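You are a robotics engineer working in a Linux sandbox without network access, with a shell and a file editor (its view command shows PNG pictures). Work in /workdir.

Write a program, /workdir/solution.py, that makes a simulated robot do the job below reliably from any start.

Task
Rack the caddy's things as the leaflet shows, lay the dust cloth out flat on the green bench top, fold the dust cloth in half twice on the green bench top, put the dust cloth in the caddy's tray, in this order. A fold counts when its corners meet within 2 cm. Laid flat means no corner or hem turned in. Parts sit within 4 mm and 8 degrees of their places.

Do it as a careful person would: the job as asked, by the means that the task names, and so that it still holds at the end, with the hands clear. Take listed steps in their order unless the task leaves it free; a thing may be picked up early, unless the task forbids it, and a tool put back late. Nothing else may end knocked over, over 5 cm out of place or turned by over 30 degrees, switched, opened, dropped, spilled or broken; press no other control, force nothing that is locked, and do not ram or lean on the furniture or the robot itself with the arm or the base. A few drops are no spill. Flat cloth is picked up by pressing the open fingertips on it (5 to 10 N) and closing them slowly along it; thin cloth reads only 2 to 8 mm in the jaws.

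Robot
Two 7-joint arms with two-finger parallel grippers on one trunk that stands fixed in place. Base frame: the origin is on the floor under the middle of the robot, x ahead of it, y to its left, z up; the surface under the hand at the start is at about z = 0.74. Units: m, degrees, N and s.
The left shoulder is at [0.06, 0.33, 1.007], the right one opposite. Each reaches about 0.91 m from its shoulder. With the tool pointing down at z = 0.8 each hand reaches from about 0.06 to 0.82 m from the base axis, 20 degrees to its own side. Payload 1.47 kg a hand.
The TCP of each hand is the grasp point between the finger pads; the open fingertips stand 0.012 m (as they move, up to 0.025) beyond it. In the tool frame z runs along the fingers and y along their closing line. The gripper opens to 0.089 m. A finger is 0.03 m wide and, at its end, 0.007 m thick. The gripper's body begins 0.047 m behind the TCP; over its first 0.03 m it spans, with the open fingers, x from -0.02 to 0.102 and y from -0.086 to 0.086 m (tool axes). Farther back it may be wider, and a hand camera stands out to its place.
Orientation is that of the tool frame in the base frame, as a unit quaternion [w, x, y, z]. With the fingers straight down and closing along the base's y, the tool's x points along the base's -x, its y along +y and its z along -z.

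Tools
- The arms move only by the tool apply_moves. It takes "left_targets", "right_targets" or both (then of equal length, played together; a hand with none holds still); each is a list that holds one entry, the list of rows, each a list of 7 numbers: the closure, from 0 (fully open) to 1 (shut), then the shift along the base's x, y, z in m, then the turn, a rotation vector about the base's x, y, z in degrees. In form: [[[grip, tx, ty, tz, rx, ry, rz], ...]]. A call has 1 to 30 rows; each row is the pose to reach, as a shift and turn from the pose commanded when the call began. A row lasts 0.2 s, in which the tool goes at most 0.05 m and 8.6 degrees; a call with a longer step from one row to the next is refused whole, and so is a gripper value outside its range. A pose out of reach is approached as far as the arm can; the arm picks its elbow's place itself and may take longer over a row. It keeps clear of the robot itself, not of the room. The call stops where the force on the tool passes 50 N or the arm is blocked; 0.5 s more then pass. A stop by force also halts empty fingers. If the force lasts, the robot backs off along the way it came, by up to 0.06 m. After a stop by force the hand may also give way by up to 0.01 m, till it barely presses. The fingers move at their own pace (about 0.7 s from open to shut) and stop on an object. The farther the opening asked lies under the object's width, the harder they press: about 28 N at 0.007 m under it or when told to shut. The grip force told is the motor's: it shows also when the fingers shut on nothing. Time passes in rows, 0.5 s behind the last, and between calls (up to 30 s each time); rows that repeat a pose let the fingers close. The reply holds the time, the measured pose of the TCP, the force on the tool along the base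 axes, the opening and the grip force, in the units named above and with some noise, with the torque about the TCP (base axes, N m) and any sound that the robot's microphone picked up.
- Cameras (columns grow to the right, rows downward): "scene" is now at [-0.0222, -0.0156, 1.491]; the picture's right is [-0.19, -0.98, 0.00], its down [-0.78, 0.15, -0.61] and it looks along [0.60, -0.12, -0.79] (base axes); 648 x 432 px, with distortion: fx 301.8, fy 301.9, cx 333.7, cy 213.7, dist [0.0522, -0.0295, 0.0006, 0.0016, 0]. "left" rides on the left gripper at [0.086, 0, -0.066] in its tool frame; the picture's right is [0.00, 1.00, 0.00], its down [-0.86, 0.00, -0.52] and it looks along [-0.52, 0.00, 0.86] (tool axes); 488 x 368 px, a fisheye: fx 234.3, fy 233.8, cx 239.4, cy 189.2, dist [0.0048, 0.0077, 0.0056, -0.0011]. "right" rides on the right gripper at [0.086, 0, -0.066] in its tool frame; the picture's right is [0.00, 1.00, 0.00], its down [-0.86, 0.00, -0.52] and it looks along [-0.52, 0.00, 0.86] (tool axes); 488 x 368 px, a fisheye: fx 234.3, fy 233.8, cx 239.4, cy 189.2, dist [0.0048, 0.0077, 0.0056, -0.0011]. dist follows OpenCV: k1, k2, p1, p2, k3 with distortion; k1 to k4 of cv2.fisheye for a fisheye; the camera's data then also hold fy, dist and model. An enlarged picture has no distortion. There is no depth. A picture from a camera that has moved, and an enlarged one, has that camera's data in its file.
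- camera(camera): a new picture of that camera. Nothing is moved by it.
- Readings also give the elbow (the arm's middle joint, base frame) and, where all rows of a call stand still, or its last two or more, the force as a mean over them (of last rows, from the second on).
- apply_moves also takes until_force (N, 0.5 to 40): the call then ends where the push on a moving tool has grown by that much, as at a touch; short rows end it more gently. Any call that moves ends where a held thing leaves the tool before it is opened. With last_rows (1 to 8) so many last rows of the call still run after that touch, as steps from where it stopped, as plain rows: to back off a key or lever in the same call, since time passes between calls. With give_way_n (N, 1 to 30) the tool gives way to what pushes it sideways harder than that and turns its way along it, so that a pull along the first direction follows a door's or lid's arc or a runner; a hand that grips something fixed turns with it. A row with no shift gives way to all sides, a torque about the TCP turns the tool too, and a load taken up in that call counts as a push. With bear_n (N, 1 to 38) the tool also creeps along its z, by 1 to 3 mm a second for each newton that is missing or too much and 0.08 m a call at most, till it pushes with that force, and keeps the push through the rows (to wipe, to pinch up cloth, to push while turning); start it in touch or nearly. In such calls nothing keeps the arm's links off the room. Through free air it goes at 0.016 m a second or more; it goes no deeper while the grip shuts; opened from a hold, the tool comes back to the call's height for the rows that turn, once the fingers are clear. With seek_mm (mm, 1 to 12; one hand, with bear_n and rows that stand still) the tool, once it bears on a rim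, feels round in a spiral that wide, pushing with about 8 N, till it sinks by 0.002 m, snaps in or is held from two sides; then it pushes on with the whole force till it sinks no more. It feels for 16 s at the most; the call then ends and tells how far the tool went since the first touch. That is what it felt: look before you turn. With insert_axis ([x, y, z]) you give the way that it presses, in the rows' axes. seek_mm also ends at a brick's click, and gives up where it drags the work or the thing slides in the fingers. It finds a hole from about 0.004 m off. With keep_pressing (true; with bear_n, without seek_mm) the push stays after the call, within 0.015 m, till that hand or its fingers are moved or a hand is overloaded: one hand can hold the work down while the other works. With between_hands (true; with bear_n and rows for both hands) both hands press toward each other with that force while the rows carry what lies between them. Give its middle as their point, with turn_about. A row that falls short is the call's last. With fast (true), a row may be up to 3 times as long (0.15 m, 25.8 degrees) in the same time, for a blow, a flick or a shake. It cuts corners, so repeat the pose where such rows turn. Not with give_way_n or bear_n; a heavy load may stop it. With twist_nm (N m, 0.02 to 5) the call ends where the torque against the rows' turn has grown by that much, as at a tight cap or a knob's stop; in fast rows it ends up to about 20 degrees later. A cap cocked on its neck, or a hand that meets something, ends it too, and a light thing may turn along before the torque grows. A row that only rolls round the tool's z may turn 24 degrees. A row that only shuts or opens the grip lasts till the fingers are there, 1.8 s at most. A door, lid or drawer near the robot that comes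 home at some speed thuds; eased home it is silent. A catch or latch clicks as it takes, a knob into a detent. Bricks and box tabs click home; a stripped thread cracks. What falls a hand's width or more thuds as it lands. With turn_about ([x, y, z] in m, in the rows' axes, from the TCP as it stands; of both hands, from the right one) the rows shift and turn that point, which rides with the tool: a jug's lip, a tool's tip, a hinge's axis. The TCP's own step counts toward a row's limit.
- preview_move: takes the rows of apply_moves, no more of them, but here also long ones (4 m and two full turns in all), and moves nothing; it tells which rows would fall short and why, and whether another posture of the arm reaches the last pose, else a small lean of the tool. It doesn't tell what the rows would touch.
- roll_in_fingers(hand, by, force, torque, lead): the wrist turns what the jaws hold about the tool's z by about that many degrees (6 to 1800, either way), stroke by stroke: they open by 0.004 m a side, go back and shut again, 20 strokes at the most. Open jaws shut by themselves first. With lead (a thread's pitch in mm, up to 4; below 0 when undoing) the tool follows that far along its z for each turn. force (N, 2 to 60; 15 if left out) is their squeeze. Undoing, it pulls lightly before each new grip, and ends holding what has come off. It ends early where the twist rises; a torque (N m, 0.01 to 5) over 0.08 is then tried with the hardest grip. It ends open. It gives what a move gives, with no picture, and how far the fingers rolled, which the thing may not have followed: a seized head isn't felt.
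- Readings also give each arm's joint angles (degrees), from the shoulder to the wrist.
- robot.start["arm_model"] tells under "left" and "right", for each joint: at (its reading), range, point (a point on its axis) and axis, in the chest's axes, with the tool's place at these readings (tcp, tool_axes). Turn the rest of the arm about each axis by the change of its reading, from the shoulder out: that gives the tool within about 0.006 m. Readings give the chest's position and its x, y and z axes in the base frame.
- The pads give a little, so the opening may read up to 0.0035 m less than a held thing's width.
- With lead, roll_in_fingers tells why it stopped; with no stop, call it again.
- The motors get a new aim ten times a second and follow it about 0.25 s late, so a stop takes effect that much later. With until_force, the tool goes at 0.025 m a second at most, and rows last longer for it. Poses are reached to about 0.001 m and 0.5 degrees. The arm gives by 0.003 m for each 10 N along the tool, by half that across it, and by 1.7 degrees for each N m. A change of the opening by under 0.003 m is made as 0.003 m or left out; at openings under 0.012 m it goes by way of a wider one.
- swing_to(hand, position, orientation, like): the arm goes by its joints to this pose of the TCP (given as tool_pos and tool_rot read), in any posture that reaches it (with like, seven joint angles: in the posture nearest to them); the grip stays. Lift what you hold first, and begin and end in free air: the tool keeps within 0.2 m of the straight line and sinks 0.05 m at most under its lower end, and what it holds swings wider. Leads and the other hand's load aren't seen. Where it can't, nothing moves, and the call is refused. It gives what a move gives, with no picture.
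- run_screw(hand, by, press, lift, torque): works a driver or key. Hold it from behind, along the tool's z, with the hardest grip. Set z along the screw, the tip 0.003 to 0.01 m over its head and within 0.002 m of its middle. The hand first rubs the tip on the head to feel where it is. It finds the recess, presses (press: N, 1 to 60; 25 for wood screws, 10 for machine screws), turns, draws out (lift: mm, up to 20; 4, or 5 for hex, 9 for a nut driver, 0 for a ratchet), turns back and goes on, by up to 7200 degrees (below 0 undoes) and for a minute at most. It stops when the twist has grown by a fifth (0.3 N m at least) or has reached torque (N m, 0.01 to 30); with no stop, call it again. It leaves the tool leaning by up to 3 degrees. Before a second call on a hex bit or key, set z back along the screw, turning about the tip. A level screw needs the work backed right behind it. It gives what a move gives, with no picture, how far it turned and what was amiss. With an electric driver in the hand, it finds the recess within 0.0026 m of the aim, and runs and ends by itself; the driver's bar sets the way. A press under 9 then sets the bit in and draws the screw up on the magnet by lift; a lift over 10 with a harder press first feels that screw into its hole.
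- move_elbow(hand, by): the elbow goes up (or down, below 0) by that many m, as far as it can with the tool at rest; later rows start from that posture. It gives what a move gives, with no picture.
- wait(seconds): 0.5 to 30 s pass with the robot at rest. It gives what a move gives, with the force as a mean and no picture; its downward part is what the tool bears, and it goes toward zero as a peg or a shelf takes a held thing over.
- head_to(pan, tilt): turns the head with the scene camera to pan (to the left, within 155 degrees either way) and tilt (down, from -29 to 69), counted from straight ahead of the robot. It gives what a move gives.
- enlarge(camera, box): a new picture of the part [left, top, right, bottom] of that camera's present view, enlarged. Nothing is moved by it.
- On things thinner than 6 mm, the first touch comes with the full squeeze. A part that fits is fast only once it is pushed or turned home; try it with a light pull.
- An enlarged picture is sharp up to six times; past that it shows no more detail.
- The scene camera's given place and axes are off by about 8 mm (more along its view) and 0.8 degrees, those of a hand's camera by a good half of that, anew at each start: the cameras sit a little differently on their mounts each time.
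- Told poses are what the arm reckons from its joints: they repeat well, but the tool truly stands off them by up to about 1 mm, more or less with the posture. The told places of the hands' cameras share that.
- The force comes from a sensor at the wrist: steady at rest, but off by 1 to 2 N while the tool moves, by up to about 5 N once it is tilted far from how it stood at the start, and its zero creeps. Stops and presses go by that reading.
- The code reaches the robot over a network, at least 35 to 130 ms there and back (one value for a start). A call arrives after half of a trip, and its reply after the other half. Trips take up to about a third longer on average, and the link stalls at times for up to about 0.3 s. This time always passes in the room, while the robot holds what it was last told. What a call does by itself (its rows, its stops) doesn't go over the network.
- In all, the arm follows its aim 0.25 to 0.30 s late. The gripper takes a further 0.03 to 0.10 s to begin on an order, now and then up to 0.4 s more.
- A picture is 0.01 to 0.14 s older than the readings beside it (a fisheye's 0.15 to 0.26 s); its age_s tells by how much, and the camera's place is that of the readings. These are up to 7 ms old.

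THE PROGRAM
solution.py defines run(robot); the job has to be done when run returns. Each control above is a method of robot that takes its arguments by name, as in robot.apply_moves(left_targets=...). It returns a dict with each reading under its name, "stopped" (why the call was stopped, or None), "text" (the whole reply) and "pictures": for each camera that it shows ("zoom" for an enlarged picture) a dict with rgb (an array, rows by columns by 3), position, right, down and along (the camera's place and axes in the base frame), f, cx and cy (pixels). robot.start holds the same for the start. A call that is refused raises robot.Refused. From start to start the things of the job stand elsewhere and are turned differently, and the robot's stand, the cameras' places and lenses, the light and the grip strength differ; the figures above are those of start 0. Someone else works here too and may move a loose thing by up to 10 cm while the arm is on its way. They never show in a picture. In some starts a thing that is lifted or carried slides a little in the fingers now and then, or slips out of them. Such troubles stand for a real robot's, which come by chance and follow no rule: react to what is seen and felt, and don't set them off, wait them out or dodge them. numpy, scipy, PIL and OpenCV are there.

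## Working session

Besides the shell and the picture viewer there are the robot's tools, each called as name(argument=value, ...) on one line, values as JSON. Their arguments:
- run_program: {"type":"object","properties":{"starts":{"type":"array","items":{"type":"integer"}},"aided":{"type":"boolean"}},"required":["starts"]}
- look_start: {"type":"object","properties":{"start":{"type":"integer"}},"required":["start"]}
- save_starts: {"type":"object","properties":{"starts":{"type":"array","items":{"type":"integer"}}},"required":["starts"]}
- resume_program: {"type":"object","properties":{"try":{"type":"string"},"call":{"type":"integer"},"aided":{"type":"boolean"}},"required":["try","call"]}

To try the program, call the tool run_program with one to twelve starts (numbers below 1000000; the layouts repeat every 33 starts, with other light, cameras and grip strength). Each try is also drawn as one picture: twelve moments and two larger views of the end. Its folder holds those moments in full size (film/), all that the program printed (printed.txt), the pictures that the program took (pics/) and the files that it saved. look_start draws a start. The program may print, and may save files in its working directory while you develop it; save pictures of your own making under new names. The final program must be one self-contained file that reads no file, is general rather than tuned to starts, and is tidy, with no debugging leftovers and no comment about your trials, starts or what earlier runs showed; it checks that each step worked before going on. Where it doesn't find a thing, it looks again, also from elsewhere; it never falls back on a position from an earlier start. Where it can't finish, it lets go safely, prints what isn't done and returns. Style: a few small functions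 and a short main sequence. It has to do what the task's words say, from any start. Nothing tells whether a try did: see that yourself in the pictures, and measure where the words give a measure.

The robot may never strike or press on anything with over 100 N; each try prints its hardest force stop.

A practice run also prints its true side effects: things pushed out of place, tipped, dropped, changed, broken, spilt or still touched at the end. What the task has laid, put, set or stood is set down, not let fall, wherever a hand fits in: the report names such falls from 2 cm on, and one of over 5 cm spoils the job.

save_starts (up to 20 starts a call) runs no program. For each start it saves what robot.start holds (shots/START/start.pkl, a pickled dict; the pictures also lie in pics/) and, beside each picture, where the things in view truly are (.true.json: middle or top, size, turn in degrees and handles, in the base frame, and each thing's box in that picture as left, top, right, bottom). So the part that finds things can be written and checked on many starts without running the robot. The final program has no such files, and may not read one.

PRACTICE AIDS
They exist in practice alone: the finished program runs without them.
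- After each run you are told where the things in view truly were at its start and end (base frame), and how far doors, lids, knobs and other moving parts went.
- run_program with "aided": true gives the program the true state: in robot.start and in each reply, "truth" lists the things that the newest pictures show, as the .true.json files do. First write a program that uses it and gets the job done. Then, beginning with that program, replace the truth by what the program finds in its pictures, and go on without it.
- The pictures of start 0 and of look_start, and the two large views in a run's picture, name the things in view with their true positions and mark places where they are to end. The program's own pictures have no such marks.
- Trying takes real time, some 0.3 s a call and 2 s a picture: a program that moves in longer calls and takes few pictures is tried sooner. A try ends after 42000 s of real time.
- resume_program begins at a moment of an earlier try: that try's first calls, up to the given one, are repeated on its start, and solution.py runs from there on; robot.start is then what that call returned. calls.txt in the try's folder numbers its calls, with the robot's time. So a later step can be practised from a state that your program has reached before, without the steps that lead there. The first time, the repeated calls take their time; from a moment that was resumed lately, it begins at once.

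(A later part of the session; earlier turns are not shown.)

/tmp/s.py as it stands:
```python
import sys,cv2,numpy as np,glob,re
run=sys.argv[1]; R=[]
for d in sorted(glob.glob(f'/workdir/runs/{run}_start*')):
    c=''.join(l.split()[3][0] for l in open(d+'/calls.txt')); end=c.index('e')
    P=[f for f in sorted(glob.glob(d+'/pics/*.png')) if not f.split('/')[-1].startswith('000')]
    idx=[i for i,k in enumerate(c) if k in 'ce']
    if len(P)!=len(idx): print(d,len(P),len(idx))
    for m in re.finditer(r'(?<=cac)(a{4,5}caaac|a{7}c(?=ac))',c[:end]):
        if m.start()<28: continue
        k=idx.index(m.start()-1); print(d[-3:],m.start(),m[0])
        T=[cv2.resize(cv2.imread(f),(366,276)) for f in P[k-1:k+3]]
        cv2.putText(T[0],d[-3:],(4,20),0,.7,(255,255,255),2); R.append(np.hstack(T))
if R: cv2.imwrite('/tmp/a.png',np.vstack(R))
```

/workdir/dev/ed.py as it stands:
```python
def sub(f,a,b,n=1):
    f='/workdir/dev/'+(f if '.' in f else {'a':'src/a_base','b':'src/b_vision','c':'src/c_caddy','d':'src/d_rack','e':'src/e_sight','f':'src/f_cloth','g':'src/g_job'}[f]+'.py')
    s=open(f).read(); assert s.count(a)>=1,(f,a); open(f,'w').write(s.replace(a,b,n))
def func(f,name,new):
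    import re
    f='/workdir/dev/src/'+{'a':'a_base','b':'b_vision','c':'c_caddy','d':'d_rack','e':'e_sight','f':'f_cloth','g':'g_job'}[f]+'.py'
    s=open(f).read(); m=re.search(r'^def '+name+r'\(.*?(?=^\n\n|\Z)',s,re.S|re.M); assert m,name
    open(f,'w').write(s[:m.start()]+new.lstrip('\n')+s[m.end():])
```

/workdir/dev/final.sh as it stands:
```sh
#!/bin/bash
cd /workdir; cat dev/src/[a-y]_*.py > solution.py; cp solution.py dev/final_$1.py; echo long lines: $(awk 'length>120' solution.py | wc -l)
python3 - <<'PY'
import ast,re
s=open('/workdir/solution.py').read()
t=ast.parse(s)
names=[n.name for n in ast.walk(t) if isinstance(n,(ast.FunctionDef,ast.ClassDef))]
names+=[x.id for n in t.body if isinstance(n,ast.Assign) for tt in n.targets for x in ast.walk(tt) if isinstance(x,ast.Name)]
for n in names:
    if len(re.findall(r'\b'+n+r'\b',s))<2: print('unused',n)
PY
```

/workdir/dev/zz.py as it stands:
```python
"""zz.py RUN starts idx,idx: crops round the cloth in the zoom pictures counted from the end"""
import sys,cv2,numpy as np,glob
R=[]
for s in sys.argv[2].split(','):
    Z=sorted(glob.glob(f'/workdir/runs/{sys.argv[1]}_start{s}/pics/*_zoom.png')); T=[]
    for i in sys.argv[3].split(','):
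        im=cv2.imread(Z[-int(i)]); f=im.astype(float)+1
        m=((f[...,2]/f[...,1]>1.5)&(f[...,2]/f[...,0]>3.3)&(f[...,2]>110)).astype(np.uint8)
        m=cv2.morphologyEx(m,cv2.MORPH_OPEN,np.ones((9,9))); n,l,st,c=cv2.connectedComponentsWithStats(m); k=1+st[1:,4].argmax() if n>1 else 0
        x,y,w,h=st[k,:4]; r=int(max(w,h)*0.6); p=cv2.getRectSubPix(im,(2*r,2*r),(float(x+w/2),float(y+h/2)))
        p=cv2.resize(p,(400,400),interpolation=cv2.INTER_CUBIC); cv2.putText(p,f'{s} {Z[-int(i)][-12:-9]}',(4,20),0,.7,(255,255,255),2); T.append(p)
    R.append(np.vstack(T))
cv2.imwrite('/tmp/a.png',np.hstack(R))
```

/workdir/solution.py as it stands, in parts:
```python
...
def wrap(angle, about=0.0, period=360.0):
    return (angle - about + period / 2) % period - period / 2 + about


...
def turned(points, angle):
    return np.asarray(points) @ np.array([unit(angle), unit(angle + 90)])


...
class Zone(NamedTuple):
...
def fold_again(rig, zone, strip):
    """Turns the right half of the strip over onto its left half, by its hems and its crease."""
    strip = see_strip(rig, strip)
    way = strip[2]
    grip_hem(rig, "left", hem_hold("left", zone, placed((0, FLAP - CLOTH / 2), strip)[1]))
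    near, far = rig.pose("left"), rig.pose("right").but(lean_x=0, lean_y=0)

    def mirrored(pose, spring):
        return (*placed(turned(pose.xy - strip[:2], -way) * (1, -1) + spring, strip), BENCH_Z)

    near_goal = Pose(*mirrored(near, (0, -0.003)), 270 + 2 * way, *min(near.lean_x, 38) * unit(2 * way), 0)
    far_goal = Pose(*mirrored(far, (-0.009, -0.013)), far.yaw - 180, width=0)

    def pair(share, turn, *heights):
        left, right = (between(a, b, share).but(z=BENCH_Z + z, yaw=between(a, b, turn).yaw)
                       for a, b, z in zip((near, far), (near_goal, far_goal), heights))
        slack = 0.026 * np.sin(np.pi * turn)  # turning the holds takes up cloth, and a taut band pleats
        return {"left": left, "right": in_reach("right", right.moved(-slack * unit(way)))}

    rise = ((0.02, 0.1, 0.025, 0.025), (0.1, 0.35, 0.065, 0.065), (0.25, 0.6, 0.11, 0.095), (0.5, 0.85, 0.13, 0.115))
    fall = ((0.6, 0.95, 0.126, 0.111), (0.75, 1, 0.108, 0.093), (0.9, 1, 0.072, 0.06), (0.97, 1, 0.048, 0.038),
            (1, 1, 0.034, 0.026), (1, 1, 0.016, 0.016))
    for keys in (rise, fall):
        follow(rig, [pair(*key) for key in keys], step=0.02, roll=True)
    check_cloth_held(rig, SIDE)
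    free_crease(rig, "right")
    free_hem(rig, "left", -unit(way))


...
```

```bash
cd /workdir/dev; python3 - <<'EOF'
from ed import *
sub('f','mirrored(near, (0, -0.003))','mirrored(near, (0.003, 0))')
sub('f','mirrored(far, (-0.009, -0.013))','mirrored(far, (-0.006, -0.013))')
EOF
./final.sh v10; diff final_v9.py final_v10.py; cmp final_v10.py ../solution.py
```

```text
long lines: 0
1167,1168c1167,1168
<     near_goal = Pose(*mirrored(near, (0, -0.003)), 270 + 2 * way, *min(near.lean_x, 38) * unit(2 * way), 0)
<     far_goal = Pose(*mirrored(far, (-0.009, -0.013)), far.yaw - 180, width=0)
---
>     near_goal = Pose(*mirrored(near, (0.003, 0)), 270 + 2 * way, *min(near.lean_x, 38) * unit(2 * way), 0)
>     far_goal = Pose(*mirrored(far, (-0.006, -0.013)), far.yaw - 180, width=0)
```

run_program(starts=[757,758,759,760,761,762,763,764,765,766,767,768])

```text
start 757: the program ran to its end; ended at 547 s after 272 calls; force stops 0; side effects: none; picture: runs/071_start757/film.png
truly, at the start (base frame, m): blue tester pot middle [0.532, -0.046, 0.774], turned -59.0 degrees; green tester pot middle [0.657, 0.03, 0.774], turned -59.0 degrees; red tester pot middle [0.733, -0.095, 0.774], turned -59.0 degrees; roller sleeve middle [0.67, -0.133, 0.796], turned -149.0 degrees; roller sleeve middle [0.608, -0.171, 0.796], turned -149.0 degrees; yellow edging tape middle [0.667, -0.049, 0.758], turned -149.0 degrees; purple edging tape middle [0.598, -0.091, 0.758], turned -149.0 degrees; sanding sponge middle [0.595, -0.008, 0.783], turned 121.0 degrees; dust cloth middle [0.641, 0.324, 0.757], its own corners [[0.728, 0.453, 0.745], [0.523, 0.403, 0.745], [0.54, 0.2, 0.755], [0.763, 0.247, 0.745]], 43% lying open; green bench top top [0.771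, 0.03, 0.74], turned -90.0 degrees; caddy's tray top [0.632, -0.07, 0.746], turned -149.0 degrees; cloth tray middle [0.642, 0.322, 0.748], turned -77.0 degrees
truly, at the end (base frame, m): blue tester pot middle [0.758, -0.167, 0.774], turned 25.0 degrees; green tester pot middle [0.696, -0.203, 0.774], turned 19.0 degrees; red tester pot middle [0.633, -0.24, 0.774], turned -14.0 degrees; roller sleeve middle [0.646, -0.296, 0.816], turned -151.0 degrees; roller sleeve middle [0.801, -0.205, 0.816], turned -151.0 degrees; yellow edging tape middle [0.755, -0.234, 0.778], turned -178.0 degrees; purple edging tape middle [0.755, -0.234, 0.802], turned -163.0 degrees; sanding sponge middle [0.698, -0.268, 0.783], turned 30.0 degrees; dust cloth middle [0.63, -0.062, 0.756], its own corners [[0.655, 0.039, 0.747], [0.645, 0.034, 0.75], [0.651, 0.038, 0.749], [0.661, 0.038, 0.75]], 24% lying open; green bench top top [0.771, 0.03, 0.74], turned -90.0 degrees; caddy's tray top [0.622, -0.075, 0.746], turned -150.0 degrees

start 758: the program ran to its end; ended at 493 s after 256 calls; force stops 0; side effects: none; picture: runs/071_start758/film.png
truly, at the start (base frame, m): blue tester pot middle [0.469, -0.366, 0.774], turned -74.0 degrees; green tester pot middle [0.61, -0.325, 0.774], turned -74.0 degrees; red tester pot middle [0.651, -0.465, 0.774], turned -74.0 degrees; roller sleeve middle [0.58, -0.485, 0.796], turned -164.0 degrees; roller sleeve middle [0.51, -0.506, 0.796], turned -164.0 degrees; yellow edging tape middle [0.599, -0.404, 0.758], turned -164.0 degrees; purple edging tape middle [0.521, -0.427, 0.758], turned -164.0 degrees; sanding sponge middle [0.54, -0.345, 0.783], turned 106.0 degrees; dust cloth middle [0.523, 0.187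, 0.757], its own corners [[0.638, 0.293, 0.745], [0.427, 0.291, 0.745], [0.396, 0.09, 0.755], [0.624, 0.084, 0.745]], 43% lying open; green bench top top [0.671, -0.12, 0.74], turned -90.0 degrees; caddy's tray top [0.56, -0.415, 0.746], turned -164.0 degrees; paint caddy middle [0.576, -0.47, 0.775], turned -164.0 degrees; cloth tray middle [0.523, 0.185, 0.748], turned -91.0 degrees
truly, at the end (base frame, m): blue tester pot middle [0.669, -0.541, 0.774], turned 18.0 degrees; green tester pot middle [0.602, -0.56, 0.774], turned 11.0 degrees; red tester pot middle [0.533, -0.581, 0.774], turned -26.0 degrees; roller sleeve middle [0.531, -0.639, 0.816], turned -162.0 degrees; roller sleeve middle [0.702, -0.588, 0.816], turned -161.0 degrees; yellow edging tape middle [0.65, -0.605, 0.778], turned 167.0 degrees; purple edging tape middle [0.65, -0.604, 0.802], turned -171.0 degrees; sanding sponge middle [0.589, -0.623, 0.783], turned 16.0 degrees; dust cloth middle [0.576, -0.412, 0.756], its own corners [[0.616, -0.316, 0.749], [0.605, -0.318, 0.749], [0.611, -0.314, 0.749], [0.616, -0.319, 0.753]], 24% lying open; green bench top top [0.671, -0.12, 0.74], turned -90.0 degrees; caddy's tray top [0.56, -0.418, 0.746], turned -164.0 degrees

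start 759: the program ran to its end; ended at 525 s after 257 calls; force stops 0; side effects: none; picture: runs/071_start759/film.png
truly, at the start (base frame, m): blue tester pot middle [0.452, -0.427, 0.774], turned -7.0 degrees; green tester pot middle [0.47, -0.282, 0.774], turned -7.0 degrees; red tester pot middle [0.615, -0.3, 0.774], turned -7.0 degrees; roller sleeve middle [0.606, -0.373, 0.796], turned -97.0 degrees; roller sleeve middle [0.597, -0.445, 0.796], turned -97.0 degrees; yellow edging tape middle [0.539, -0.324, 0.758], turned -97.0 degrees; purple edging tape middle [0.529, -0.403, 0.758], turned -97.0 degrees; sanding sponge middle [0.461, -0.355, 0.783], turned 173.0 degrees; dust cloth middle [0.606, 0.198, 0.757], its own corners [[0.7, 0.323, 0.745], [0.493, 0.284, 0.745], [0.498, 0.08, 0.755], [0.723, 0.114, 0.745]], 43% lying open; green bench top top [0.721, -0.12, 0.74], turned -90.0 degrees; caddy's tray top [0.534, -0.364, 0.746], turned -97.0 degrees; cloth tray middle [0.606, 0.196, 0.748], turned -81.0 degrees; paint caddy middle [0.59, -0.371, 0.775], turned -97.0 degrees
truly, at the end (base frame, m): blue tester pot middle [0.691, -0.318, 0.774], turned 64.0 degrees; green tester pot middle [0.68, -0.389, 0.774], turned 65.0 degrees; red tester pot middle [0.671, -0.46, 0.774], turned 69.0 degrees; roller sleeve middle [0.748, -0.306, 0.816], turned -100.0 degrees; roller sleeve middle [0.725, -0.485, 0.816], turned -97.0 degrees; yellow edging tape middle [0.741, -0.36, 0.778], turned -127.0 degrees; purple edging tape middle [0.741, -0.36, 0.802], turned -104.0 degrees; sanding sponge middle [0.732, -0.426, 0.783], turned -97.0 degrees; dust cloth middle [0.533, -0.362, 0.751], its own corners [[0.465, -0.277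, 0.747], [0.463, -0.283, 0.749], [0.46, -0.286, 0.749], [0.463, -0.279, 0.751]], 26% lying open; green bench top top [0.721, -0.12, 0.74], turned -90.0 degrees; caddy's tray top [0.535, -0.37, 0.746], turned -97.0 degrees

start 760: the program ran to its end; ended at 480 s after 241 calls; force stops 0; side effects: none; picture: runs/071_start760/film.png
truly, at the start (base frame, m): blue tester pot middle [0.573, -0.278, 0.774], turned -121.0 degrees; green tester pot middle [0.699, -0.352, 0.774], turned -121.0 degrees; red tester pot middle [0.625, -0.478, 0.774], turned -121.0 degrees; roller sleeve middle [0.562, -0.441, 0.796], turned 149.0 degrees; roller sleeve middle [0.499, -0.403, 0.796], turned 149.0 degrees; yellow edging tape middle [0.634, -0.398, 0.758], turned 149.0 degrees; purple edging tape middle [0.565, -0.357, 0.758], turned 149.0 degrees; sanding sponge middle [0.636, -0.315, 0.783], turned 59.0 degrees; dust cloth middle [0.593, 0.341, 0.757], its own corners [[0.716, 0.437, 0.745], [0.506, 0.453, 0.745], [0.458, 0.255, 0.755], [0.684, 0.23, 0.745]], 42% lying open; green bench top top [0.721, 0.03, 0.74], turned -90.0 degrees; caddy's tray top [0.599, -0.378, 0.746], turned 149.0 degrees; paint caddy middle [0.57, -0.427, 0.775], turned 149.0 degrees; cloth tray middle [0.593, 0.339, 0.748], turned -96.0 degrees
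truly, at the end (base frame, m): blue tester pot middle [0.587, -0.543, 0.774], turned -31.0 degrees; green tester pot middle [0.524, -0.505, 0.774], turned 8.0 degrees; red tester pot middle [0.463, -0.468, 0.774], turned -77.0 degrees; roller sleeve middle [0.418, -0.507, 0.816], turned 148.0 degrees; roller sleeve middle [0.573, -0.599, 0.816], turned 143.0 degrees; yellow edging tape middle [0.528, -0.572, 0.778], turned 120.0 degrees; purple edging tape middle [0.527, -0.571, 0.802], turned 144.0 degrees; sanding sponge middle [0.47, -0.538, 0.783], turned -31.0 degrees; dust cloth middle [0.601, -0.364, 0.757], its own corners [[0.568, -0.267, 0.748], [0.565, -0.276, 0.754], [0.568, -0.271, 0.755], [0.578, -0.27, 0.755]], 22% lying open; green bench top top [0.721, 0.03, 0.74], turned -90.0 degrees; caddy's tray top [0.599, -0.378, 0.746], turned 149.0 degrees

start 761: the program ran to its end; ended at 525 s after 273 calls; force stops 0; side effects: none; picture: runs/071_start761/film.png
truly, at the start (base frame, m): blue tester pot middle [0.77, -0.356, 0.774], turned 174.0 degrees; green tester pot middle [0.755, -0.501, 0.774], turned 174.0 degrees; red tester pot middle [0.61, -0.487, 0.774], turned 174.0 degrees; roller sleeve middle [0.617, -0.414, 0.796], turned 84.0 degrees; roller sleeve middle [0.625, -0.342, 0.796], turned 84.0 degrees; yellow edging tape middle [0.686, -0.461, 0.758], turned 84.0 degrees; purple edging tape middle [0.694, -0.382, 0.758], turned 84.0 degrees; sanding sponge middle [0.763, -0.429, 0.783], turned -6.0 degrees; dust cloth middle [0.575, 0.127, 0.757], its own corners [[0.709, 0.208, 0.745], [0.502, 0.249, 0.745], [0.431, 0.059, 0.755], [0.652, 0.006, 0.745]], 43% lying open; green bench top top [0.721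, -0.12, 0.74], turned -90.0 degrees; caddy's tray top [0.69, -0.421, 0.746], turned 84.0 degrees; cloth tray middle [0.575, 0.125, 0.748], turned -103.0 degrees; paint caddy middle [0.633, -0.416, 0.775], turned 84.0 degrees
truly, at the end (base frame, m): blue tester pot middle [0.538, -0.484, 0.774], turned -95.0 degrees; green tester pot middle [0.545, -0.412, 0.774], turned -99.0 degrees; red tester pot middle [0.549, -0.34, 0.774], turned -97.0 degrees; roller sleeve middle [0.497, -0.317, 0.816], turned 89.0 degrees; roller sleeve middle [0.48, -0.496, 0.816], turned 88.0 degrees; yellow edging tape middle [0.484, -0.443, 0.778], turned 55.0 degrees; purple edging tape middle [0.485, -0.442, 0.802], turned 72.0 degrees; sanding sponge middle [0.492, -0.377, 0.783], turned 85.0 degrees; dust cloth middle [0.706, -0.422, 0.755], its own corners [[0.78, -0.345, 0.747], [0.768, -0.345, 0.749], [0.773, -0.345, 0.75], [0.78, -0.356, 0.754]], 23% lying open; green bench top top [0.721, -0.12, 0.74], turned -90.0 degrees; caddy's tray top [0.69, -0.425, 0.746], turned 85.0 degrees

start 762: the program ran to its end; ended at 520 s after 265 calls; force stops 0; side effects: none; picture: runs/071_start762/film.png
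truly, at the start (base frame, m): blue tester pot middle [0.771, -0.338, 0.774], turned 156.0 degrees; green tester pot middle [0.711, -0.471, 0.774], turned 156.0 degrees; red tester pot middle [0.578, -0.412, 0.774], turned 156.0 degrees; roller sleeve middle [0.608, -0.345, 0.796], turned 66.0 degrees; roller sleeve middle [0.637, -0.279, 0.796], turned 66.0 degrees; yellow edging tape middle [0.658, -0.412, 0.758], turned 66.0 degrees; purple edging tape middle [0.691, -0.338, 0.758], turned 66.0 degrees; sanding sponge middle [0.741, -0.404, 0.783], turned -24.0 degrees; dust cloth middle [0.586, 0.356, 0.757], its own corners [[0.717, 0.442, 0.745], [0.509, 0.475, 0.745], [0.445, 0.281, 0.755], [0.668, 0.238, 0.745]], 43% lying open; green bench top top [0.721, 0.08, 0.74], turned -90.0 degrees; caddy's tray top [0.674, -0.375, 0.746], turned 66.0 degrees; cloth tray middle [0.586, 0.354, 0.748], turned -100.0 degrees; paint caddy middle [0.622, -0.352, 0.775], turned 66.0 degrees
truly, at the end (base frame, m): blue tester pot middle [0.511, -0.389, 0.774], turned 71.0 degrees; green tester pot middle [0.539, -0.323, 0.774], turned 80.0 degrees; red tester pot middle [0.567, -0.257, 0.774], turned 125.0 degrees; roller sleeve middle [0.523, -0.218, 0.816], turned 70.0 degrees; roller sleeve middle [0.453, -0.384, 0.816], turned 70.0 degrees; yellow edging tape middle [0.473, -0.334, 0.778], turned 116.0 degrees; purple edging tape middle [0.473, -0.334, 0.802], turned 86.0 degrees; sanding sponge middle [0.5, -0.274, 0.783], turned 67.0 degrees; dust cloth middle [0.685, -0.383, 0.754], its own corners [[0.786, -0.334, 0.747], [0.776, -0.332, 0.749], [0.773, -0.33, 0.75], [0.777, -0.341, 0.752]], 24% lying open; green bench top top [0.721, 0.08, 0.74], turned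 -90.0 degrees; caddy's tray top [0.674, -0.38, 0.746], turned 67.0 degrees

start 763: the program ran to its end; ended at 511 s after 265 calls; force stops 0; side effects: none; picture: runs/071_start763/film.png
truly, at the start (base frame, m): blue tester pot middle [0.593, -0.114, 0.774], turned -105.0 degrees; green tester pot middle [0.734, -0.152, 0.774], turned -105.0 degrees; red tester pot middle [0.695, -0.293, 0.774], turned -105.0 degrees; roller sleeve middle [0.625, -0.274, 0.796], turned 165.0 degrees; roller sleeve middle [0.554, -0.255, 0.796], turned 165.0 degrees; yellow edging tape middle [0.683, -0.214, 0.758], turned 165.0 degrees; purple edging tape middle [0.605, -0.193, 0.758], turned 165.0 degrees; sanding sponge middle [0.663, -0.133, 0.783], turned 75.0 degrees; dust cloth middle [0.607, 0.275, 0.757], its own corners [[0.651, 0.425, 0.745], [0.471, 0.315, 0.745], [0.547, 0.126, 0.755], [0.746, 0.238, 0.745]], 43% lying open; green bench top top [0.721, -0.02, 0.74], turned -90.0 degrees; caddy's tray top [0.644, -0.204, 0.746], turned 165.0 degrees; paint caddy middle [0.629, -0.259, 0.775], turned 165.0 degrees; cloth tray middle [0.608, 0.273, 0.748], turned -60.0 degrees
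truly, at the end (base frame, m): blue tester pot middle [0.677, -0.37, 0.774], turned -20.0 degrees; green tester pot middle [0.61, -0.351, 0.774], turned -26.0 degrees; red tester pot middle [0.54, -0.332, 0.774], turned -77.0 degrees; roller sleeve middle [0.508, -0.381, 0.816], turned 166.0 degrees; roller sleeve middle [0.68, -0.428, 0.816], turned 162.0 degrees; yellow edging tape middle [0.628, -0.416, 0.778], turned 138.0 degrees; purple edging tape middle [0.627, -0.415, 0.802], turned 160.0 degrees; sanding sponge middle [0.566, -0.399, 0.783], turned 165.0 degrees; dust cloth middle [0.645, -0.201, 0.753], its own corners [[0.586, -0.105, 0.747], [0.583, -0.114, 0.749], [0.589, -0.097, 0.747], [0.591, -0.104, 0.751]], 26% lying open; green bench top top [0.721, -0.02, 0.74], turned -90.0 degrees; caddy's tray top [0.647, -0.208, 0.746], turned 165.0 degrees

start 764: the program ran to its end; ended at 487 s after 256 calls; force stops 0; side effects: none; picture: runs/071_start764/film.png
truly, at the start (base frame, m): blue tester pot middle [0.785, -0.399, 0.774], turned 158.0 degrees; green tester pot middle [0.731, -0.534, 0.774], turned 158.0 degrees; red tester pot middle [0.595, -0.481, 0.774], turned 158.0 degrees; roller sleeve middle [0.622, -0.413, 0.796], turned 68.0 degrees; roller sleeve middle [0.649, -0.345, 0.796], turned 68.0 degrees; yellow edging tape middle [0.675, -0.477, 0.758], turned 68.0 degrees; purple edging tape middle [0.705, -0.402, 0.758], turned 68.0 degrees; sanding sponge middle [0.758, -0.467, 0.783], turned -22.0 degrees; dust cloth middle [0.604, 0.392, 0.757], its own corners [[0.714, 0.502, 0.745], [0.504, 0.492, 0.745], [0.481, 0.29, 0.755], [0.708, 0.293, 0.745]], 42% lying open; green bench top top [0.671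, 0.03, 0.74], turned -90.0 degrees; caddy's tray top [0.69, -0.44, 0.746], turned 68.0 degrees
truly, at the end (base frame, m): blue tester pot middle [0.52, -0.449, 0.774], turned 69.0 degrees; green tester pot middle [0.547, -0.382, 0.774], turned 78.0 degrees; red tester pot middle [0.575, -0.316, 0.774], turned 93.0 degrees; roller sleeve middle [0.53, -0.278, 0.816], turned 69.0 degrees; roller sleeve middle [0.461, -0.444, 0.816], turned 66.0 degrees; yellow edging tape middle [0.481, -0.395, 0.778], turned 119.0 degrees; purple edging tape middle [0.483, -0.393, 0.802], turned 88.0 degrees; sanding sponge middle [0.506, -0.334, 0.783], turned 67.0 degrees; dust cloth middle [0.701, -0.438, 0.757], its own corners [[0.791, -0.387, 0.747], [0.78, -0.384, 0.752], [0.786, -0.386, 0.751], [0.791, -0.398, 0.756]], 22% lying open; green bench top top [0.671, 0.03, 0.74], turned -90.0 degrees; caddy's tray top [0.684, -0.437, 0.746], turned 68.0 degrees

start 765: the program ran to its end; ended at 513 s after 263 calls; force stops 0; side effects: none; picture: runs/071_start765/film.png
truly, at the start (base frame, m): blue tester pot middle [0.44, -0.435, 0.774], turned -36.0 degrees; green tester pot middle [0.525, -0.317, 0.774], turned -36.0 degrees; red tester pot middle [0.644, -0.402, 0.774], turned -36.0 degrees; roller sleeve middle [0.601, -0.461, 0.796], turned -126.0 degrees; roller sleeve middle [0.558, -0.521, 0.796], turned -126.0 degrees; yellow edging tape middle [0.565, -0.386, 0.758], turned -126.0 degrees; purple edging tape middle [0.518, -0.451, 0.758], turned -126.0 degrees; sanding sponge middle [0.482, -0.376, 0.783], turned 144.0 degrees; dust cloth middle [0.551, 0.362, 0.757], its own corners [[0.678, 0.452, 0.745], [0.469, 0.478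, 0.745], [0.412, 0.283, 0.755], [0.636, 0.247, 0.745]], 43% lying open; green bench top top [0.671, -0.02, 0.74], turned -90.0 degrees; caddy's tray top [0.542, -0.419, 0.746], turned -126.0 degrees; paint caddy middle [0.588, -0.452, 0.775], turned -126.0 degrees
truly, at the end (base frame, m): blue tester pot middle [0.699, -0.446, 0.774], turned 56.0 degrees; green tester pot middle [0.656, -0.505, 0.774], turned 60.0 degrees; red tester pot middle [0.614, -0.563, 0.774], turned 10.0 degrees; roller sleeve middle [0.649, -0.61, 0.816], turned -125.0 degrees; roller sleeve middle [0.755, -0.465, 0.816], turned -123.0 degrees; yellow edging tape middle [0.724, -0.509, 0.778], turned -156.0 degrees; purple edging tape middle [0.724, -0.509, 0.802], turned -134.0 degrees; sanding sponge middle [0.684, -0.562, 0.783], turned 54.0 degrees; dust cloth middle [0.548, -0.411, 0.754], its own corners [[0.514, -0.306, 0.747], [0.51, -0.314, 0.749], [0.516, -0.305, 0.748], [0.52, -0.306, 0.75]], 24% lying open; green bench top top [0.671, -0.02, 0.74], turned -90.0 degrees; caddy's tray top [0.539, -0.418, 0.746], turned -126.0 degrees

start 766: the program ran to its end; ended at 500 s after 259 calls; force stops 0; side effects: none; picture: runs/071_start766/film.png
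truly, at the start (base frame, m): blue tester pot middle [0.424, -0.289, 0.774], turned -80.0 degrees; green tester pot middle [0.568, -0.265, 0.774], turned -80.0 degrees; red tester pot middle [0.592, -0.409, 0.774], turned -80.0 degrees; roller sleeve middle [0.52, -0.421, 0.796], turned -170.0 degrees; roller sleeve middle [0.448, -0.433, 0.796], turned -170.0 degrees; yellow edging tape middle [0.547, -0.342, 0.758], turned -170.0 degrees; purple edging tape middle [0.468, -0.355, 0.758], turned -170.0 degrees; sanding sponge middle [0.496, -0.277, 0.783], turned 100.0 degrees; dust cloth middle [0.6, 0.289, 0.757], its own corners [[0.718, 0.391, 0.745], [0.507, 0.397, 0.745], [0.469, 0.197, 0.755], [0.697, 0.183, 0.745]], 42% lying open; green bench top top [0.671, -0.02, 0.74], turned -90.0 degrees; caddy's tray top [0.508, -0.349, 0.746], turned -170.0 degrees; paint caddy middle [0.517, -0.405, 0.775], turned -170.0 degrees; leaflet middle [0.808, -0.07, 0.873], turned -95.0 degrees; cloth tray middle [0.6, 0.287, 0.748], turned -93.0 degrees
truly, at the end (base frame, m): blue tester pot middle [0.604, -0.489, 0.774], turned 7.0 degrees; green tester pot middle [0.533, -0.5, 0.774], turned 0.0 degrees; red tester pot middle [0.463, -0.512, 0.774], turned -35.0 degrees; roller sleeve middle [0.454, -0.569, 0.816], turned -172.0 degrees; roller sleeve middle [0.63, -0.54, 0.816], turned -175.0 degrees; yellow edging tape middle [0.576, -0.55, 0.778], turned 164.0 degrees; purple edging tape middle [0.576, -0.55, 0.802], turned -176.0 degrees; sanding sponge middle [0.514, -0.561, 0.783], turned -171.0 degrees; dust cloth middle [0.483, -0.341, 0.757], its own corners [[0.387, -0.297, 0.75], [0.392, -0.303, 0.751], [0.394, -0.304, 0.752], [0.399, -0.295, 0.752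]], 21% lying open; green bench top top [0.671, -0.02, 0.74], turned -90.0 degrees; caddy's tray top [0.509, -0.354, 0.746], turned -171.0 degrees

start 767: the program ran to its end; ended at 499 s after 259 calls; force stops 0; side effects: none; picture: runs/071_start767/film.png
truly, at the start (base frame, m): blue tester pot middle [0.546, -0.115, 0.774], turned -100.0 degrees; green tester pot middle [0.69, -0.14, 0.774], turned -100.0 degrees; red tester pot middle [0.665, -0.284, 0.774], turned -100.0 degrees; roller sleeve middle [0.593, -0.272, 0.796], turned 170.0 degrees; roller sleeve middle [0.521, -0.259, 0.796], turned 170.0 degrees; yellow edging tape middle [0.645, -0.206, 0.758], turned 170.0 degrees; purple edging tape middle [0.566, -0.193, 0.758], turned 170.0 degrees; sanding sponge middle [0.618, -0.128, 0.783], turned 80.0 degrees; dust cloth middle [0.656, 0.343, 0.757], its own corners [[0.741, 0.474, 0.745], [0.537, 0.421, 0.745], [0.556, 0.218, 0.755], [0.778, 0.268, 0.745]], 42% lying open; green bench top top [0.771, -0.02, 0.74], turned -90.0 degrees; caddy's tray top [0.606, -0.2, 0.746], turned 170.0 degrees; paint caddy middle [0.596, -0.256, 0.775], turned 170.0 degrees; cloth tray middle [0.656, 0.341, 0.748], turned -77.0 degrees
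truly, at the end (base frame, m): blue tester pot middle [0.65, -0.36, 0.774], turned -12.0 degrees; green tester pot middle [0.581, -0.347, 0.774], turned -15.0 degrees; red tester pot middle [0.51, -0.334, 0.774], turned -60.0 degrees; roller sleeve middle [0.482, -0.385, 0.816], turned 171.0 degrees; roller sleeve middle [0.658, -0.418, 0.816], turned 167.0 degrees; yellow edging tape middle [0.604, -0.41, 0.778], turned 144.0 degrees; purple edging tape middle [0.604, -0.408, 0.802], turned 162.0 degrees; sanding sponge middle [0.542, -0.398, 0.783], turned 169.0 degrees; dust cloth middle [0.606, -0.187, 0.753], its own corners [[0.536, -0.104, 0.747], [0.536, -0.114, 0.749], [0.536, -0.103, 0.749], [0.54, -0.107, 0.754]], 24% lying open; green bench top top [0.771, -0.02, 0.74], turned -90.0 degrees; caddy's tray top [0.607, -0.201, 0.746], turned 169.0 degrees

start 768: the program ran to its end; ended at 481 s after 249 calls; force stops 0; side effects: none; picture: runs/071_start768/film.png
truly, at the start (base frame, m): blue tester pot middle [0.617, -0.566, 0.774], turned 76.0 degrees; green tester pot middle [0.475, -0.532, 0.774], turned 76.0 degrees; red tester pot middle [0.51, -0.39, 0.774], turned 76.0 degrees; roller sleeve middle [0.581, -0.407, 0.796], turned -14.0 degrees; roller sleeve middle [0.652, -0.424, 0.796], turned -14.0 degrees; yellow edging tape middle [0.525, -0.469, 0.758], turned -14.0 degrees; purple edging tape middle [0.603, -0.488, 0.758], turned -14.0 degrees; sanding sponge middle [0.546, -0.549, 0.783], turned -104.0 degrees; dust cloth middle [0.708, 0.27, 0.757], its own corners [[0.775, 0.411, 0.745], [0.58, 0.331, 0.745], [0.626, 0.133, 0.755], [0.84, 0.212, 0.745]], 43% lying open; green bench top top [0.721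, -0.07, 0.74], turned -90.0 degrees; caddy's tray top [0.564, -0.478, 0.746], turned -14.0 degrees; paint caddy middle [0.577, -0.423, 0.775], turned -14.0 degrees; cloth tray middle [0.709, 0.268, 0.748], turned -69.0 degrees
truly, at the end (base frame, m): blue tester pot middle [0.528, -0.323, 0.774], turned -12.0 degrees; green tester pot middle [0.6, -0.34, 0.774], turned -6.0 degrees; red tester pot middle [0.669, -0.357, 0.774], turned 54.0 degrees; roller sleeve middle [0.525, -0.264, 0.816], turned -13.0 degrees; roller sleeve middle [0.7, -0.306, 0.816], turned -11.0 degrees; yellow edging tape middle [0.578, -0.276, 0.778], turned 33.0 degrees; purple edging tape middle [0.578, -0.276, 0.802], turned 3.0 degrees; sanding sponge middle [0.64, -0.292, 0.783], turned -14.0 degrees; dust cloth middle [0.562, -0.469, 0.758], its own corners [[0.504, -0.385, 0.747], [0.501, -0.397, 0.751], [0.506, -0.386, 0.751], [0.513, -0.38, 0.751]], 22% lying open; green bench top top [0.721, -0.07, 0.74], turned -90.0 degrees; caddy's tray top [0.564, -0.481, 0.746], turned -14.0 degrees
```

```bash
cd /workdir/dev; cmp final_v10.py ../solution.py && echo same; cat > en2.py <<'EOF'
E={757:([[655,39,747],[645,34,750],[651,38,749],[661,38,750]],(622,-75),-150),
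758:([[616,-316,749],[605,-318,749],[611,-314,749],[616,-319,753]],(560,-418),-164),
759:([[465,-277,747],[463,-283,749],[460,-286,749],[463,-279,751]],(535,-370),-97),
760:([[568,-267,748],[565,-276,754],[568,-271,755],[578,-270,755]],(599,-378),149),
761:([[780,-345,747],[768,-345,749],[773,-345,750],[780,-356,754]],(690,-425),85),
762:([[786,-334,747],[776,-332,749],[773,-330,750],[777,-341,752]],(674,-380),67),
763:([[586,-105,747],[583,-114,749],[589,-97,747],[591,-104,751]],(647,-208),165),
764:([[791,-387,747],[780,-384,752],[786,-386,751],[791,-398,756]],(684,-437),68),
765:([[514,-306,747],[510,-314,749],[516,-305,748],[520,-306,750]],(539,-418),-126),
766:([[387,-297,750],[392,-303,751],[394,-304,752],[399,-295,752]],(509,-354),-171),
767:([[536,-104,747],[536,-114,749],[536,-103,749],[540,-107,754]],(607,-201),169),
768:([[504,-385,747],[501,-397,751],[506,-386,751],[513,-380,751]],(564,-481),-14)}
EOF
./py en.py 2; cat > pa.py <<'EOF'
import numpy as np, final_v10 as S
exec(open('en2.py').read())
# blue, green, red, sleeve, sleeve, yellow, purple, sponge ; sponge yaw
P={757:([758,-167,696,-203,633,-240,646,-296,801,-205,755,-234,755,-234,698,-268],30),
758:([669,-541,602,-560,533,-581,531,-639,702,-588,650,-605,650,-604,589,-623],16),
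759:([691,-318,680,-389,671,-460,748,-306,725,-485,741,-360,741,-360,732,-426],-97),
760:([587,-543,524,-505,463,-468,418,-507,573,-599,528,-572,527,-571,470,-538],-31),
761:([538,-484,545,-412,549,-340,497,-317,480,-496,484,-443,485,-442,492,-377],85),
762:([511,-389,539,-323,567,-257,523,-218,453,-384,473,-334,473,-334,500,-274],67),
763:([677,-370,610,-351,540,-332,508,-381,680,-428,628,-416,627,-415,566,-399],165),
764:([520,-449,547,-382,575,-316,530,-278,461,-444,481,-395,483,-393,506,-334],67),
765:([699,-446,656,-505,614,-563,649,-610,755,-465,724,-509,724,-509,684,-562],54),
766:([604,-489,533,-500,463,-512,454,-569,630,-540,576,-550,576,-550,514,-561],-171),
767:([650,-360,581,-347,510,-334,482,-385,658,-418,604,-410,604,-408,542,-398],169),
768:([528,-323,600,-340,669,-357,525,-264,700,-306,578,-276,578,-276,640,-292],-14)}
print([(t.name,t.place) for t in S.THINGS])
for s,(p,sy) in P.items():
    p=np.reshape(p,(-1,2)).astype(float); c,y=np.array(E[s][1]),E[s][2]; best=None
    for dy in np.arange(-.5,.51,.05):   # the tray's turn is reported in whole degrees
        L=S.turned(p-c,-(y+dy)); e=[]
        for q,n in zip(L,('blue','green','red','sleeve','sleeve','yellow','purple','sponge')):
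            e.append(min(np.linalg.norm(q-1000*np.array(t.place)) for t in S.THINGS if n in t.name))
        if best is None or sum(e)<sum(best): best=e
    print(s,'max off %.1f mm'%max(best),'sponge %d deg'%S.wrap(sy-y,0,180))
EOF
./py pa.py; cat ../runs/071_start*/printed.txt | grep -v "^$" | sort | uniq -c | head
```

```text
same
757   -1  -11   -1   -4    4    5  spread 16.5 pairs 11.6 [-82.  86.]
758   -1  -11   -3   -4    3   -1  spread 11.7 pairs 11.2 [-83.  82.]
759   -1   -6   -4  -10   -2   -2  spread 10.5 pairs 7.9 [-81.  84.]
760    2   -9    2   -3   10    3  spread 14.4 pairs 12.6 [-84.  79.]
761    1  -12    1   -7   11    1  spread 17.0 pairs 13.6 [-88.  83.]
762    2  -10    1  -14   10   -6  spread 13.9 pairs 12.4 [-86.  85.]
763   -1   -9    1    9    5    2  spread 18.1 pairs 18.1 [-86.  84.]
764    1  -11    1   -5   10    4  spread 18.2 pairs 14.2 [-86.  80.]
765    1   -9    1    2    5    4  spread 12.8 pairs 10.9 [-86.  76.]
766    4   -7    6   -8   12    0  spread 12.3 pairs 12.3 [-112.   75.]
767    2  -10   -0    1    4   -2  spread 11.0 pairs 11.0 [-88.  82.]
768   -0  -12    2   -0    8    7  spread 20.8 pairs 13.0 [-81.  79.]
[ 0.9 -9.8  0.5 -3.6  6.7  1.2] [1.5 1.8 2.4 5.6 4.  3.4]
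[('yellow tape', (-0.036, 0.2033)), ('purple tape', (-0.036, 0.2033)), ('sponge', (0.03, 0.2033)), ('sleeve', (0.09, 0.2033)), ('sleeve', (-0.09, 0.2033)), ('blue pot', (-0.072, 0.1468)), ('green pot', (0, 0.1468)), ('red pot', (0.072, 0.1468))]
757 max off 2.0 mm sponge 0 deg
758 max off 2.6 mm sponge 0 deg
759 max off 1.5 mm sponge 0 deg
760 max off 2.0 mm sponge 0 deg
761 max off 1.8 mm sponge 0 deg
762 max off 1.8 mm sponge 0 deg
763 max off 2.6 mm sponge 0 deg
764 max off 1.7 mm sponge -1 deg
765 max off 1.4 mm sponge 0 deg
766 max off 2.5 mm sponge 0 deg
767 max off 3.0 mm sponge 0 deg
768 max off 2.3 mm sponge 0 deg
```

```bash
cd /workdir/dev; python3 /tmp/s.py 071 | cut -c1-200; cp /tmp/a.png /tmp/slips.png; timeout 400 ./py pw.py 071 | cut -c1-150; cp /tmp/a.png /tmp/packets.png; ./py zz.py 071 757,758,759,760,761,762 1; cp /tmp/a.png /tmp/t1.png; ./py zz.py 071 763,764,765,766,767,768 1; python3 -c "
import cv2,numpy as np
a=np.vstack([cv2.imread('/tmp/t1.png'),cv2.imread('/tmp/a.png')]); cv2.imwrite('/tmp/tray.png',cv2.resize(a,None,fx=.7,fy=.7,interpolation=cv2.INTER_AREA))"
```

```text
757 140 aaaaaaac
760 101 aaaaacaaac
761 99 aaaaacaaac
763 115 aaaaacaaac
765 113 aaaaacaaac
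757 share 0.89 way  -7.8 shift [0. 0.] near [ -0. 171.] B [165. 158.] top y 173 crease far 14 near 14
758 share 0.90 way  -7.5 shift [1. 1.] near [ -0. 171.] B [172. 159.] top y 187 crease far 16 near 15
759 share 0.87 way  -7.2 shift [-0.  2.] near [  0. 171.] B [176. 159.] top y 173 crease far 13 near 9
760 share 0.88 way  -8.0 shift [0. 1.] near [ -0. 172.] B [176. 162.] top y 176 crease far 15 near 11
761 share 0.91 way  -7.3 shift [-3. -1.] near [  0. 170.] B [160. 161.] top y 173 crease far 13 near 14
762 share 0.92 way  -6.8 shift [ 1. -0.] near [  0. 171.] B [164. 160.] top y 165 crease far 11 near 8
763 share 0.88 way  -8.0 shift [-0.  2.] near [ -0. 171.] B [167. 161.] top y 165 crease far 8 near 9
764 share 0.90 way  -7.0 shift [-0.  2.] near [  0. 170.] B [168. 161.] top y 169 crease far 14 near 12
765 share 0.91 way  -7.7 shift [-2. -1.] near [  0. 170.] B [168. 160.] top y 170 crease far 0 near 8
766 share 0.90 way  -7.8 shift [-2.  0.] near [  0. 172.] B [164. 162.] top y 165 crease far 11 near 8
767 share 0.89 way  -7.5 shift [-0. -0.] near [ -0. 171.] B [171. 158.] top y 167 crease far 1 near 9
768 share 0.92 way  -7.5 shift [2. 1.] near [ -0. 170.] B [170. 159.] top y 176 crease far 17 near 14
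```

View /tmp/packets.png

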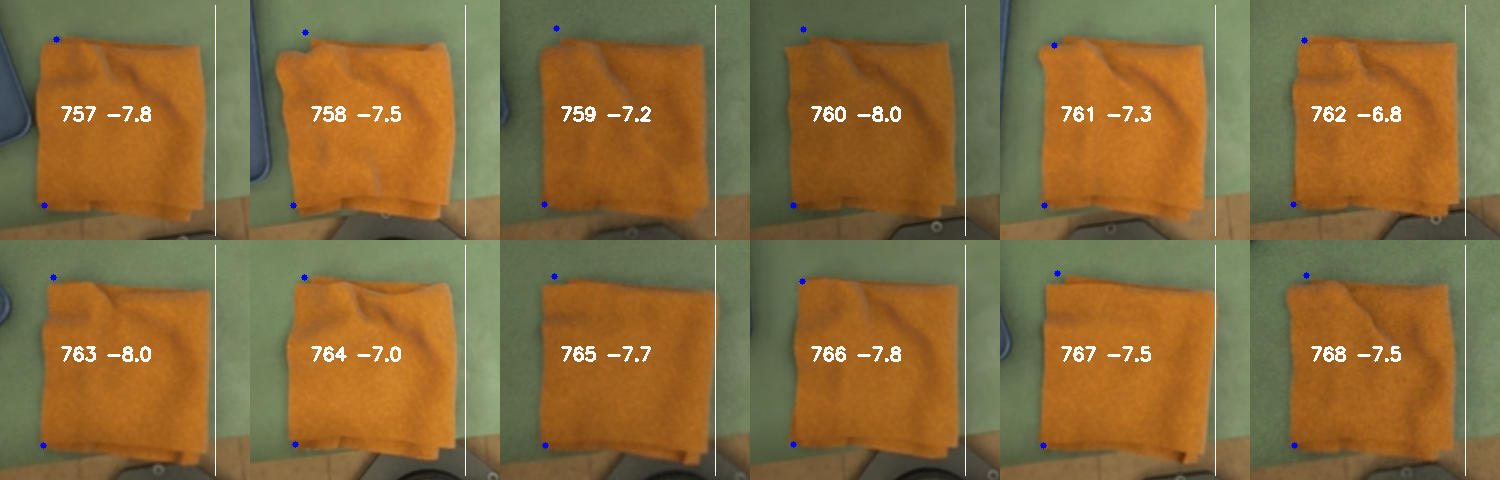

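View /tmp/tray.png

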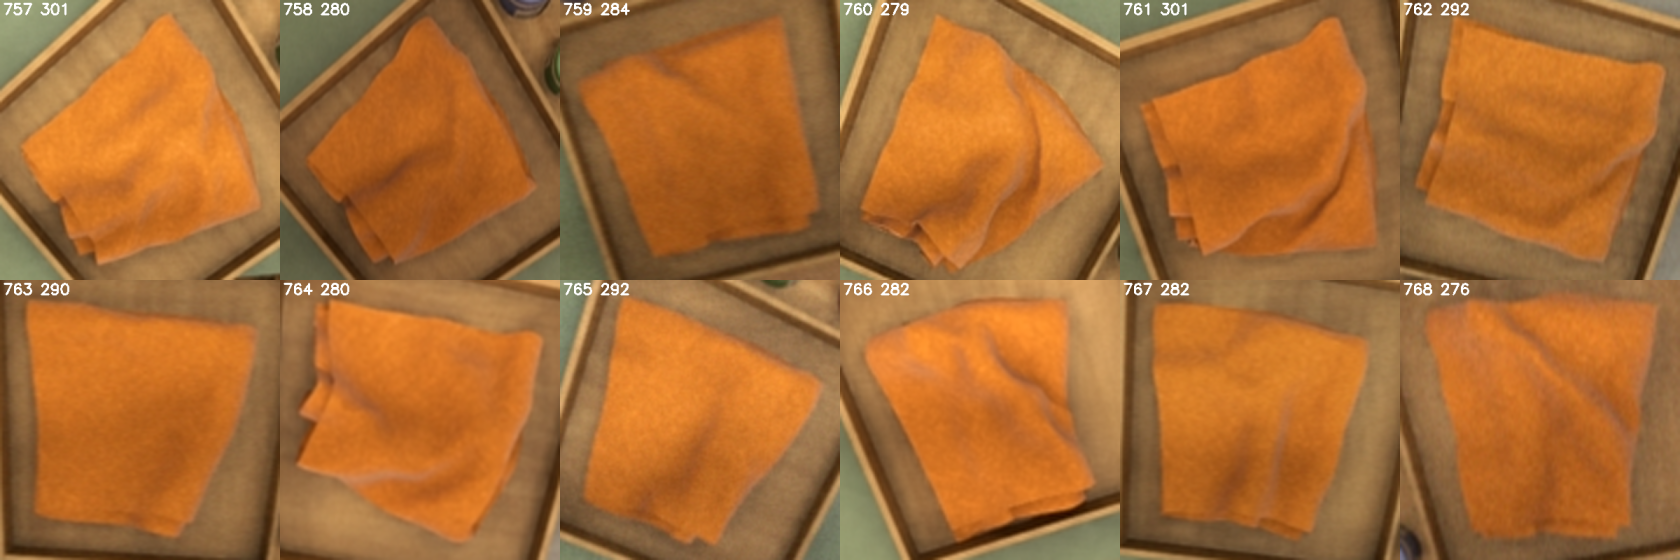

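```bash
cd /workdir; cmp solution.py dev/final_v10.py && echo identical; python3 -m py_compile solution.py && echo compiles; wc -l solution.py; grep -n "open(\|pickle\|imwrite\|truth\|np.load\|np.save" solution.py; ls -la /tmp/slips.png; ls /workdir; ls -d /workdir/*/*071* 2>/dev/null | head -20
```

```text
identical
compiles
1310 solution.py
-rw-r--r-- 1 agent agent 3008333 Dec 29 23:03 /tmp/slips.png
__pycache__
dev
pics
runs
shots
solution.py
start0
/workdir/runs/071_start757
/workdir/runs/071_start758
/workdir/runs/071_start759
/workdir/runs/071_start760
/workdir/runs/071_start761
/workdir/runs/071_start762
/workdir/runs/071_start763
/workdir/runs/071_start764
/workdir/runs/071_start765
/workdir/runs/071_start766
/workdir/runs/071_start767
/workdir/runs/071_start768
```

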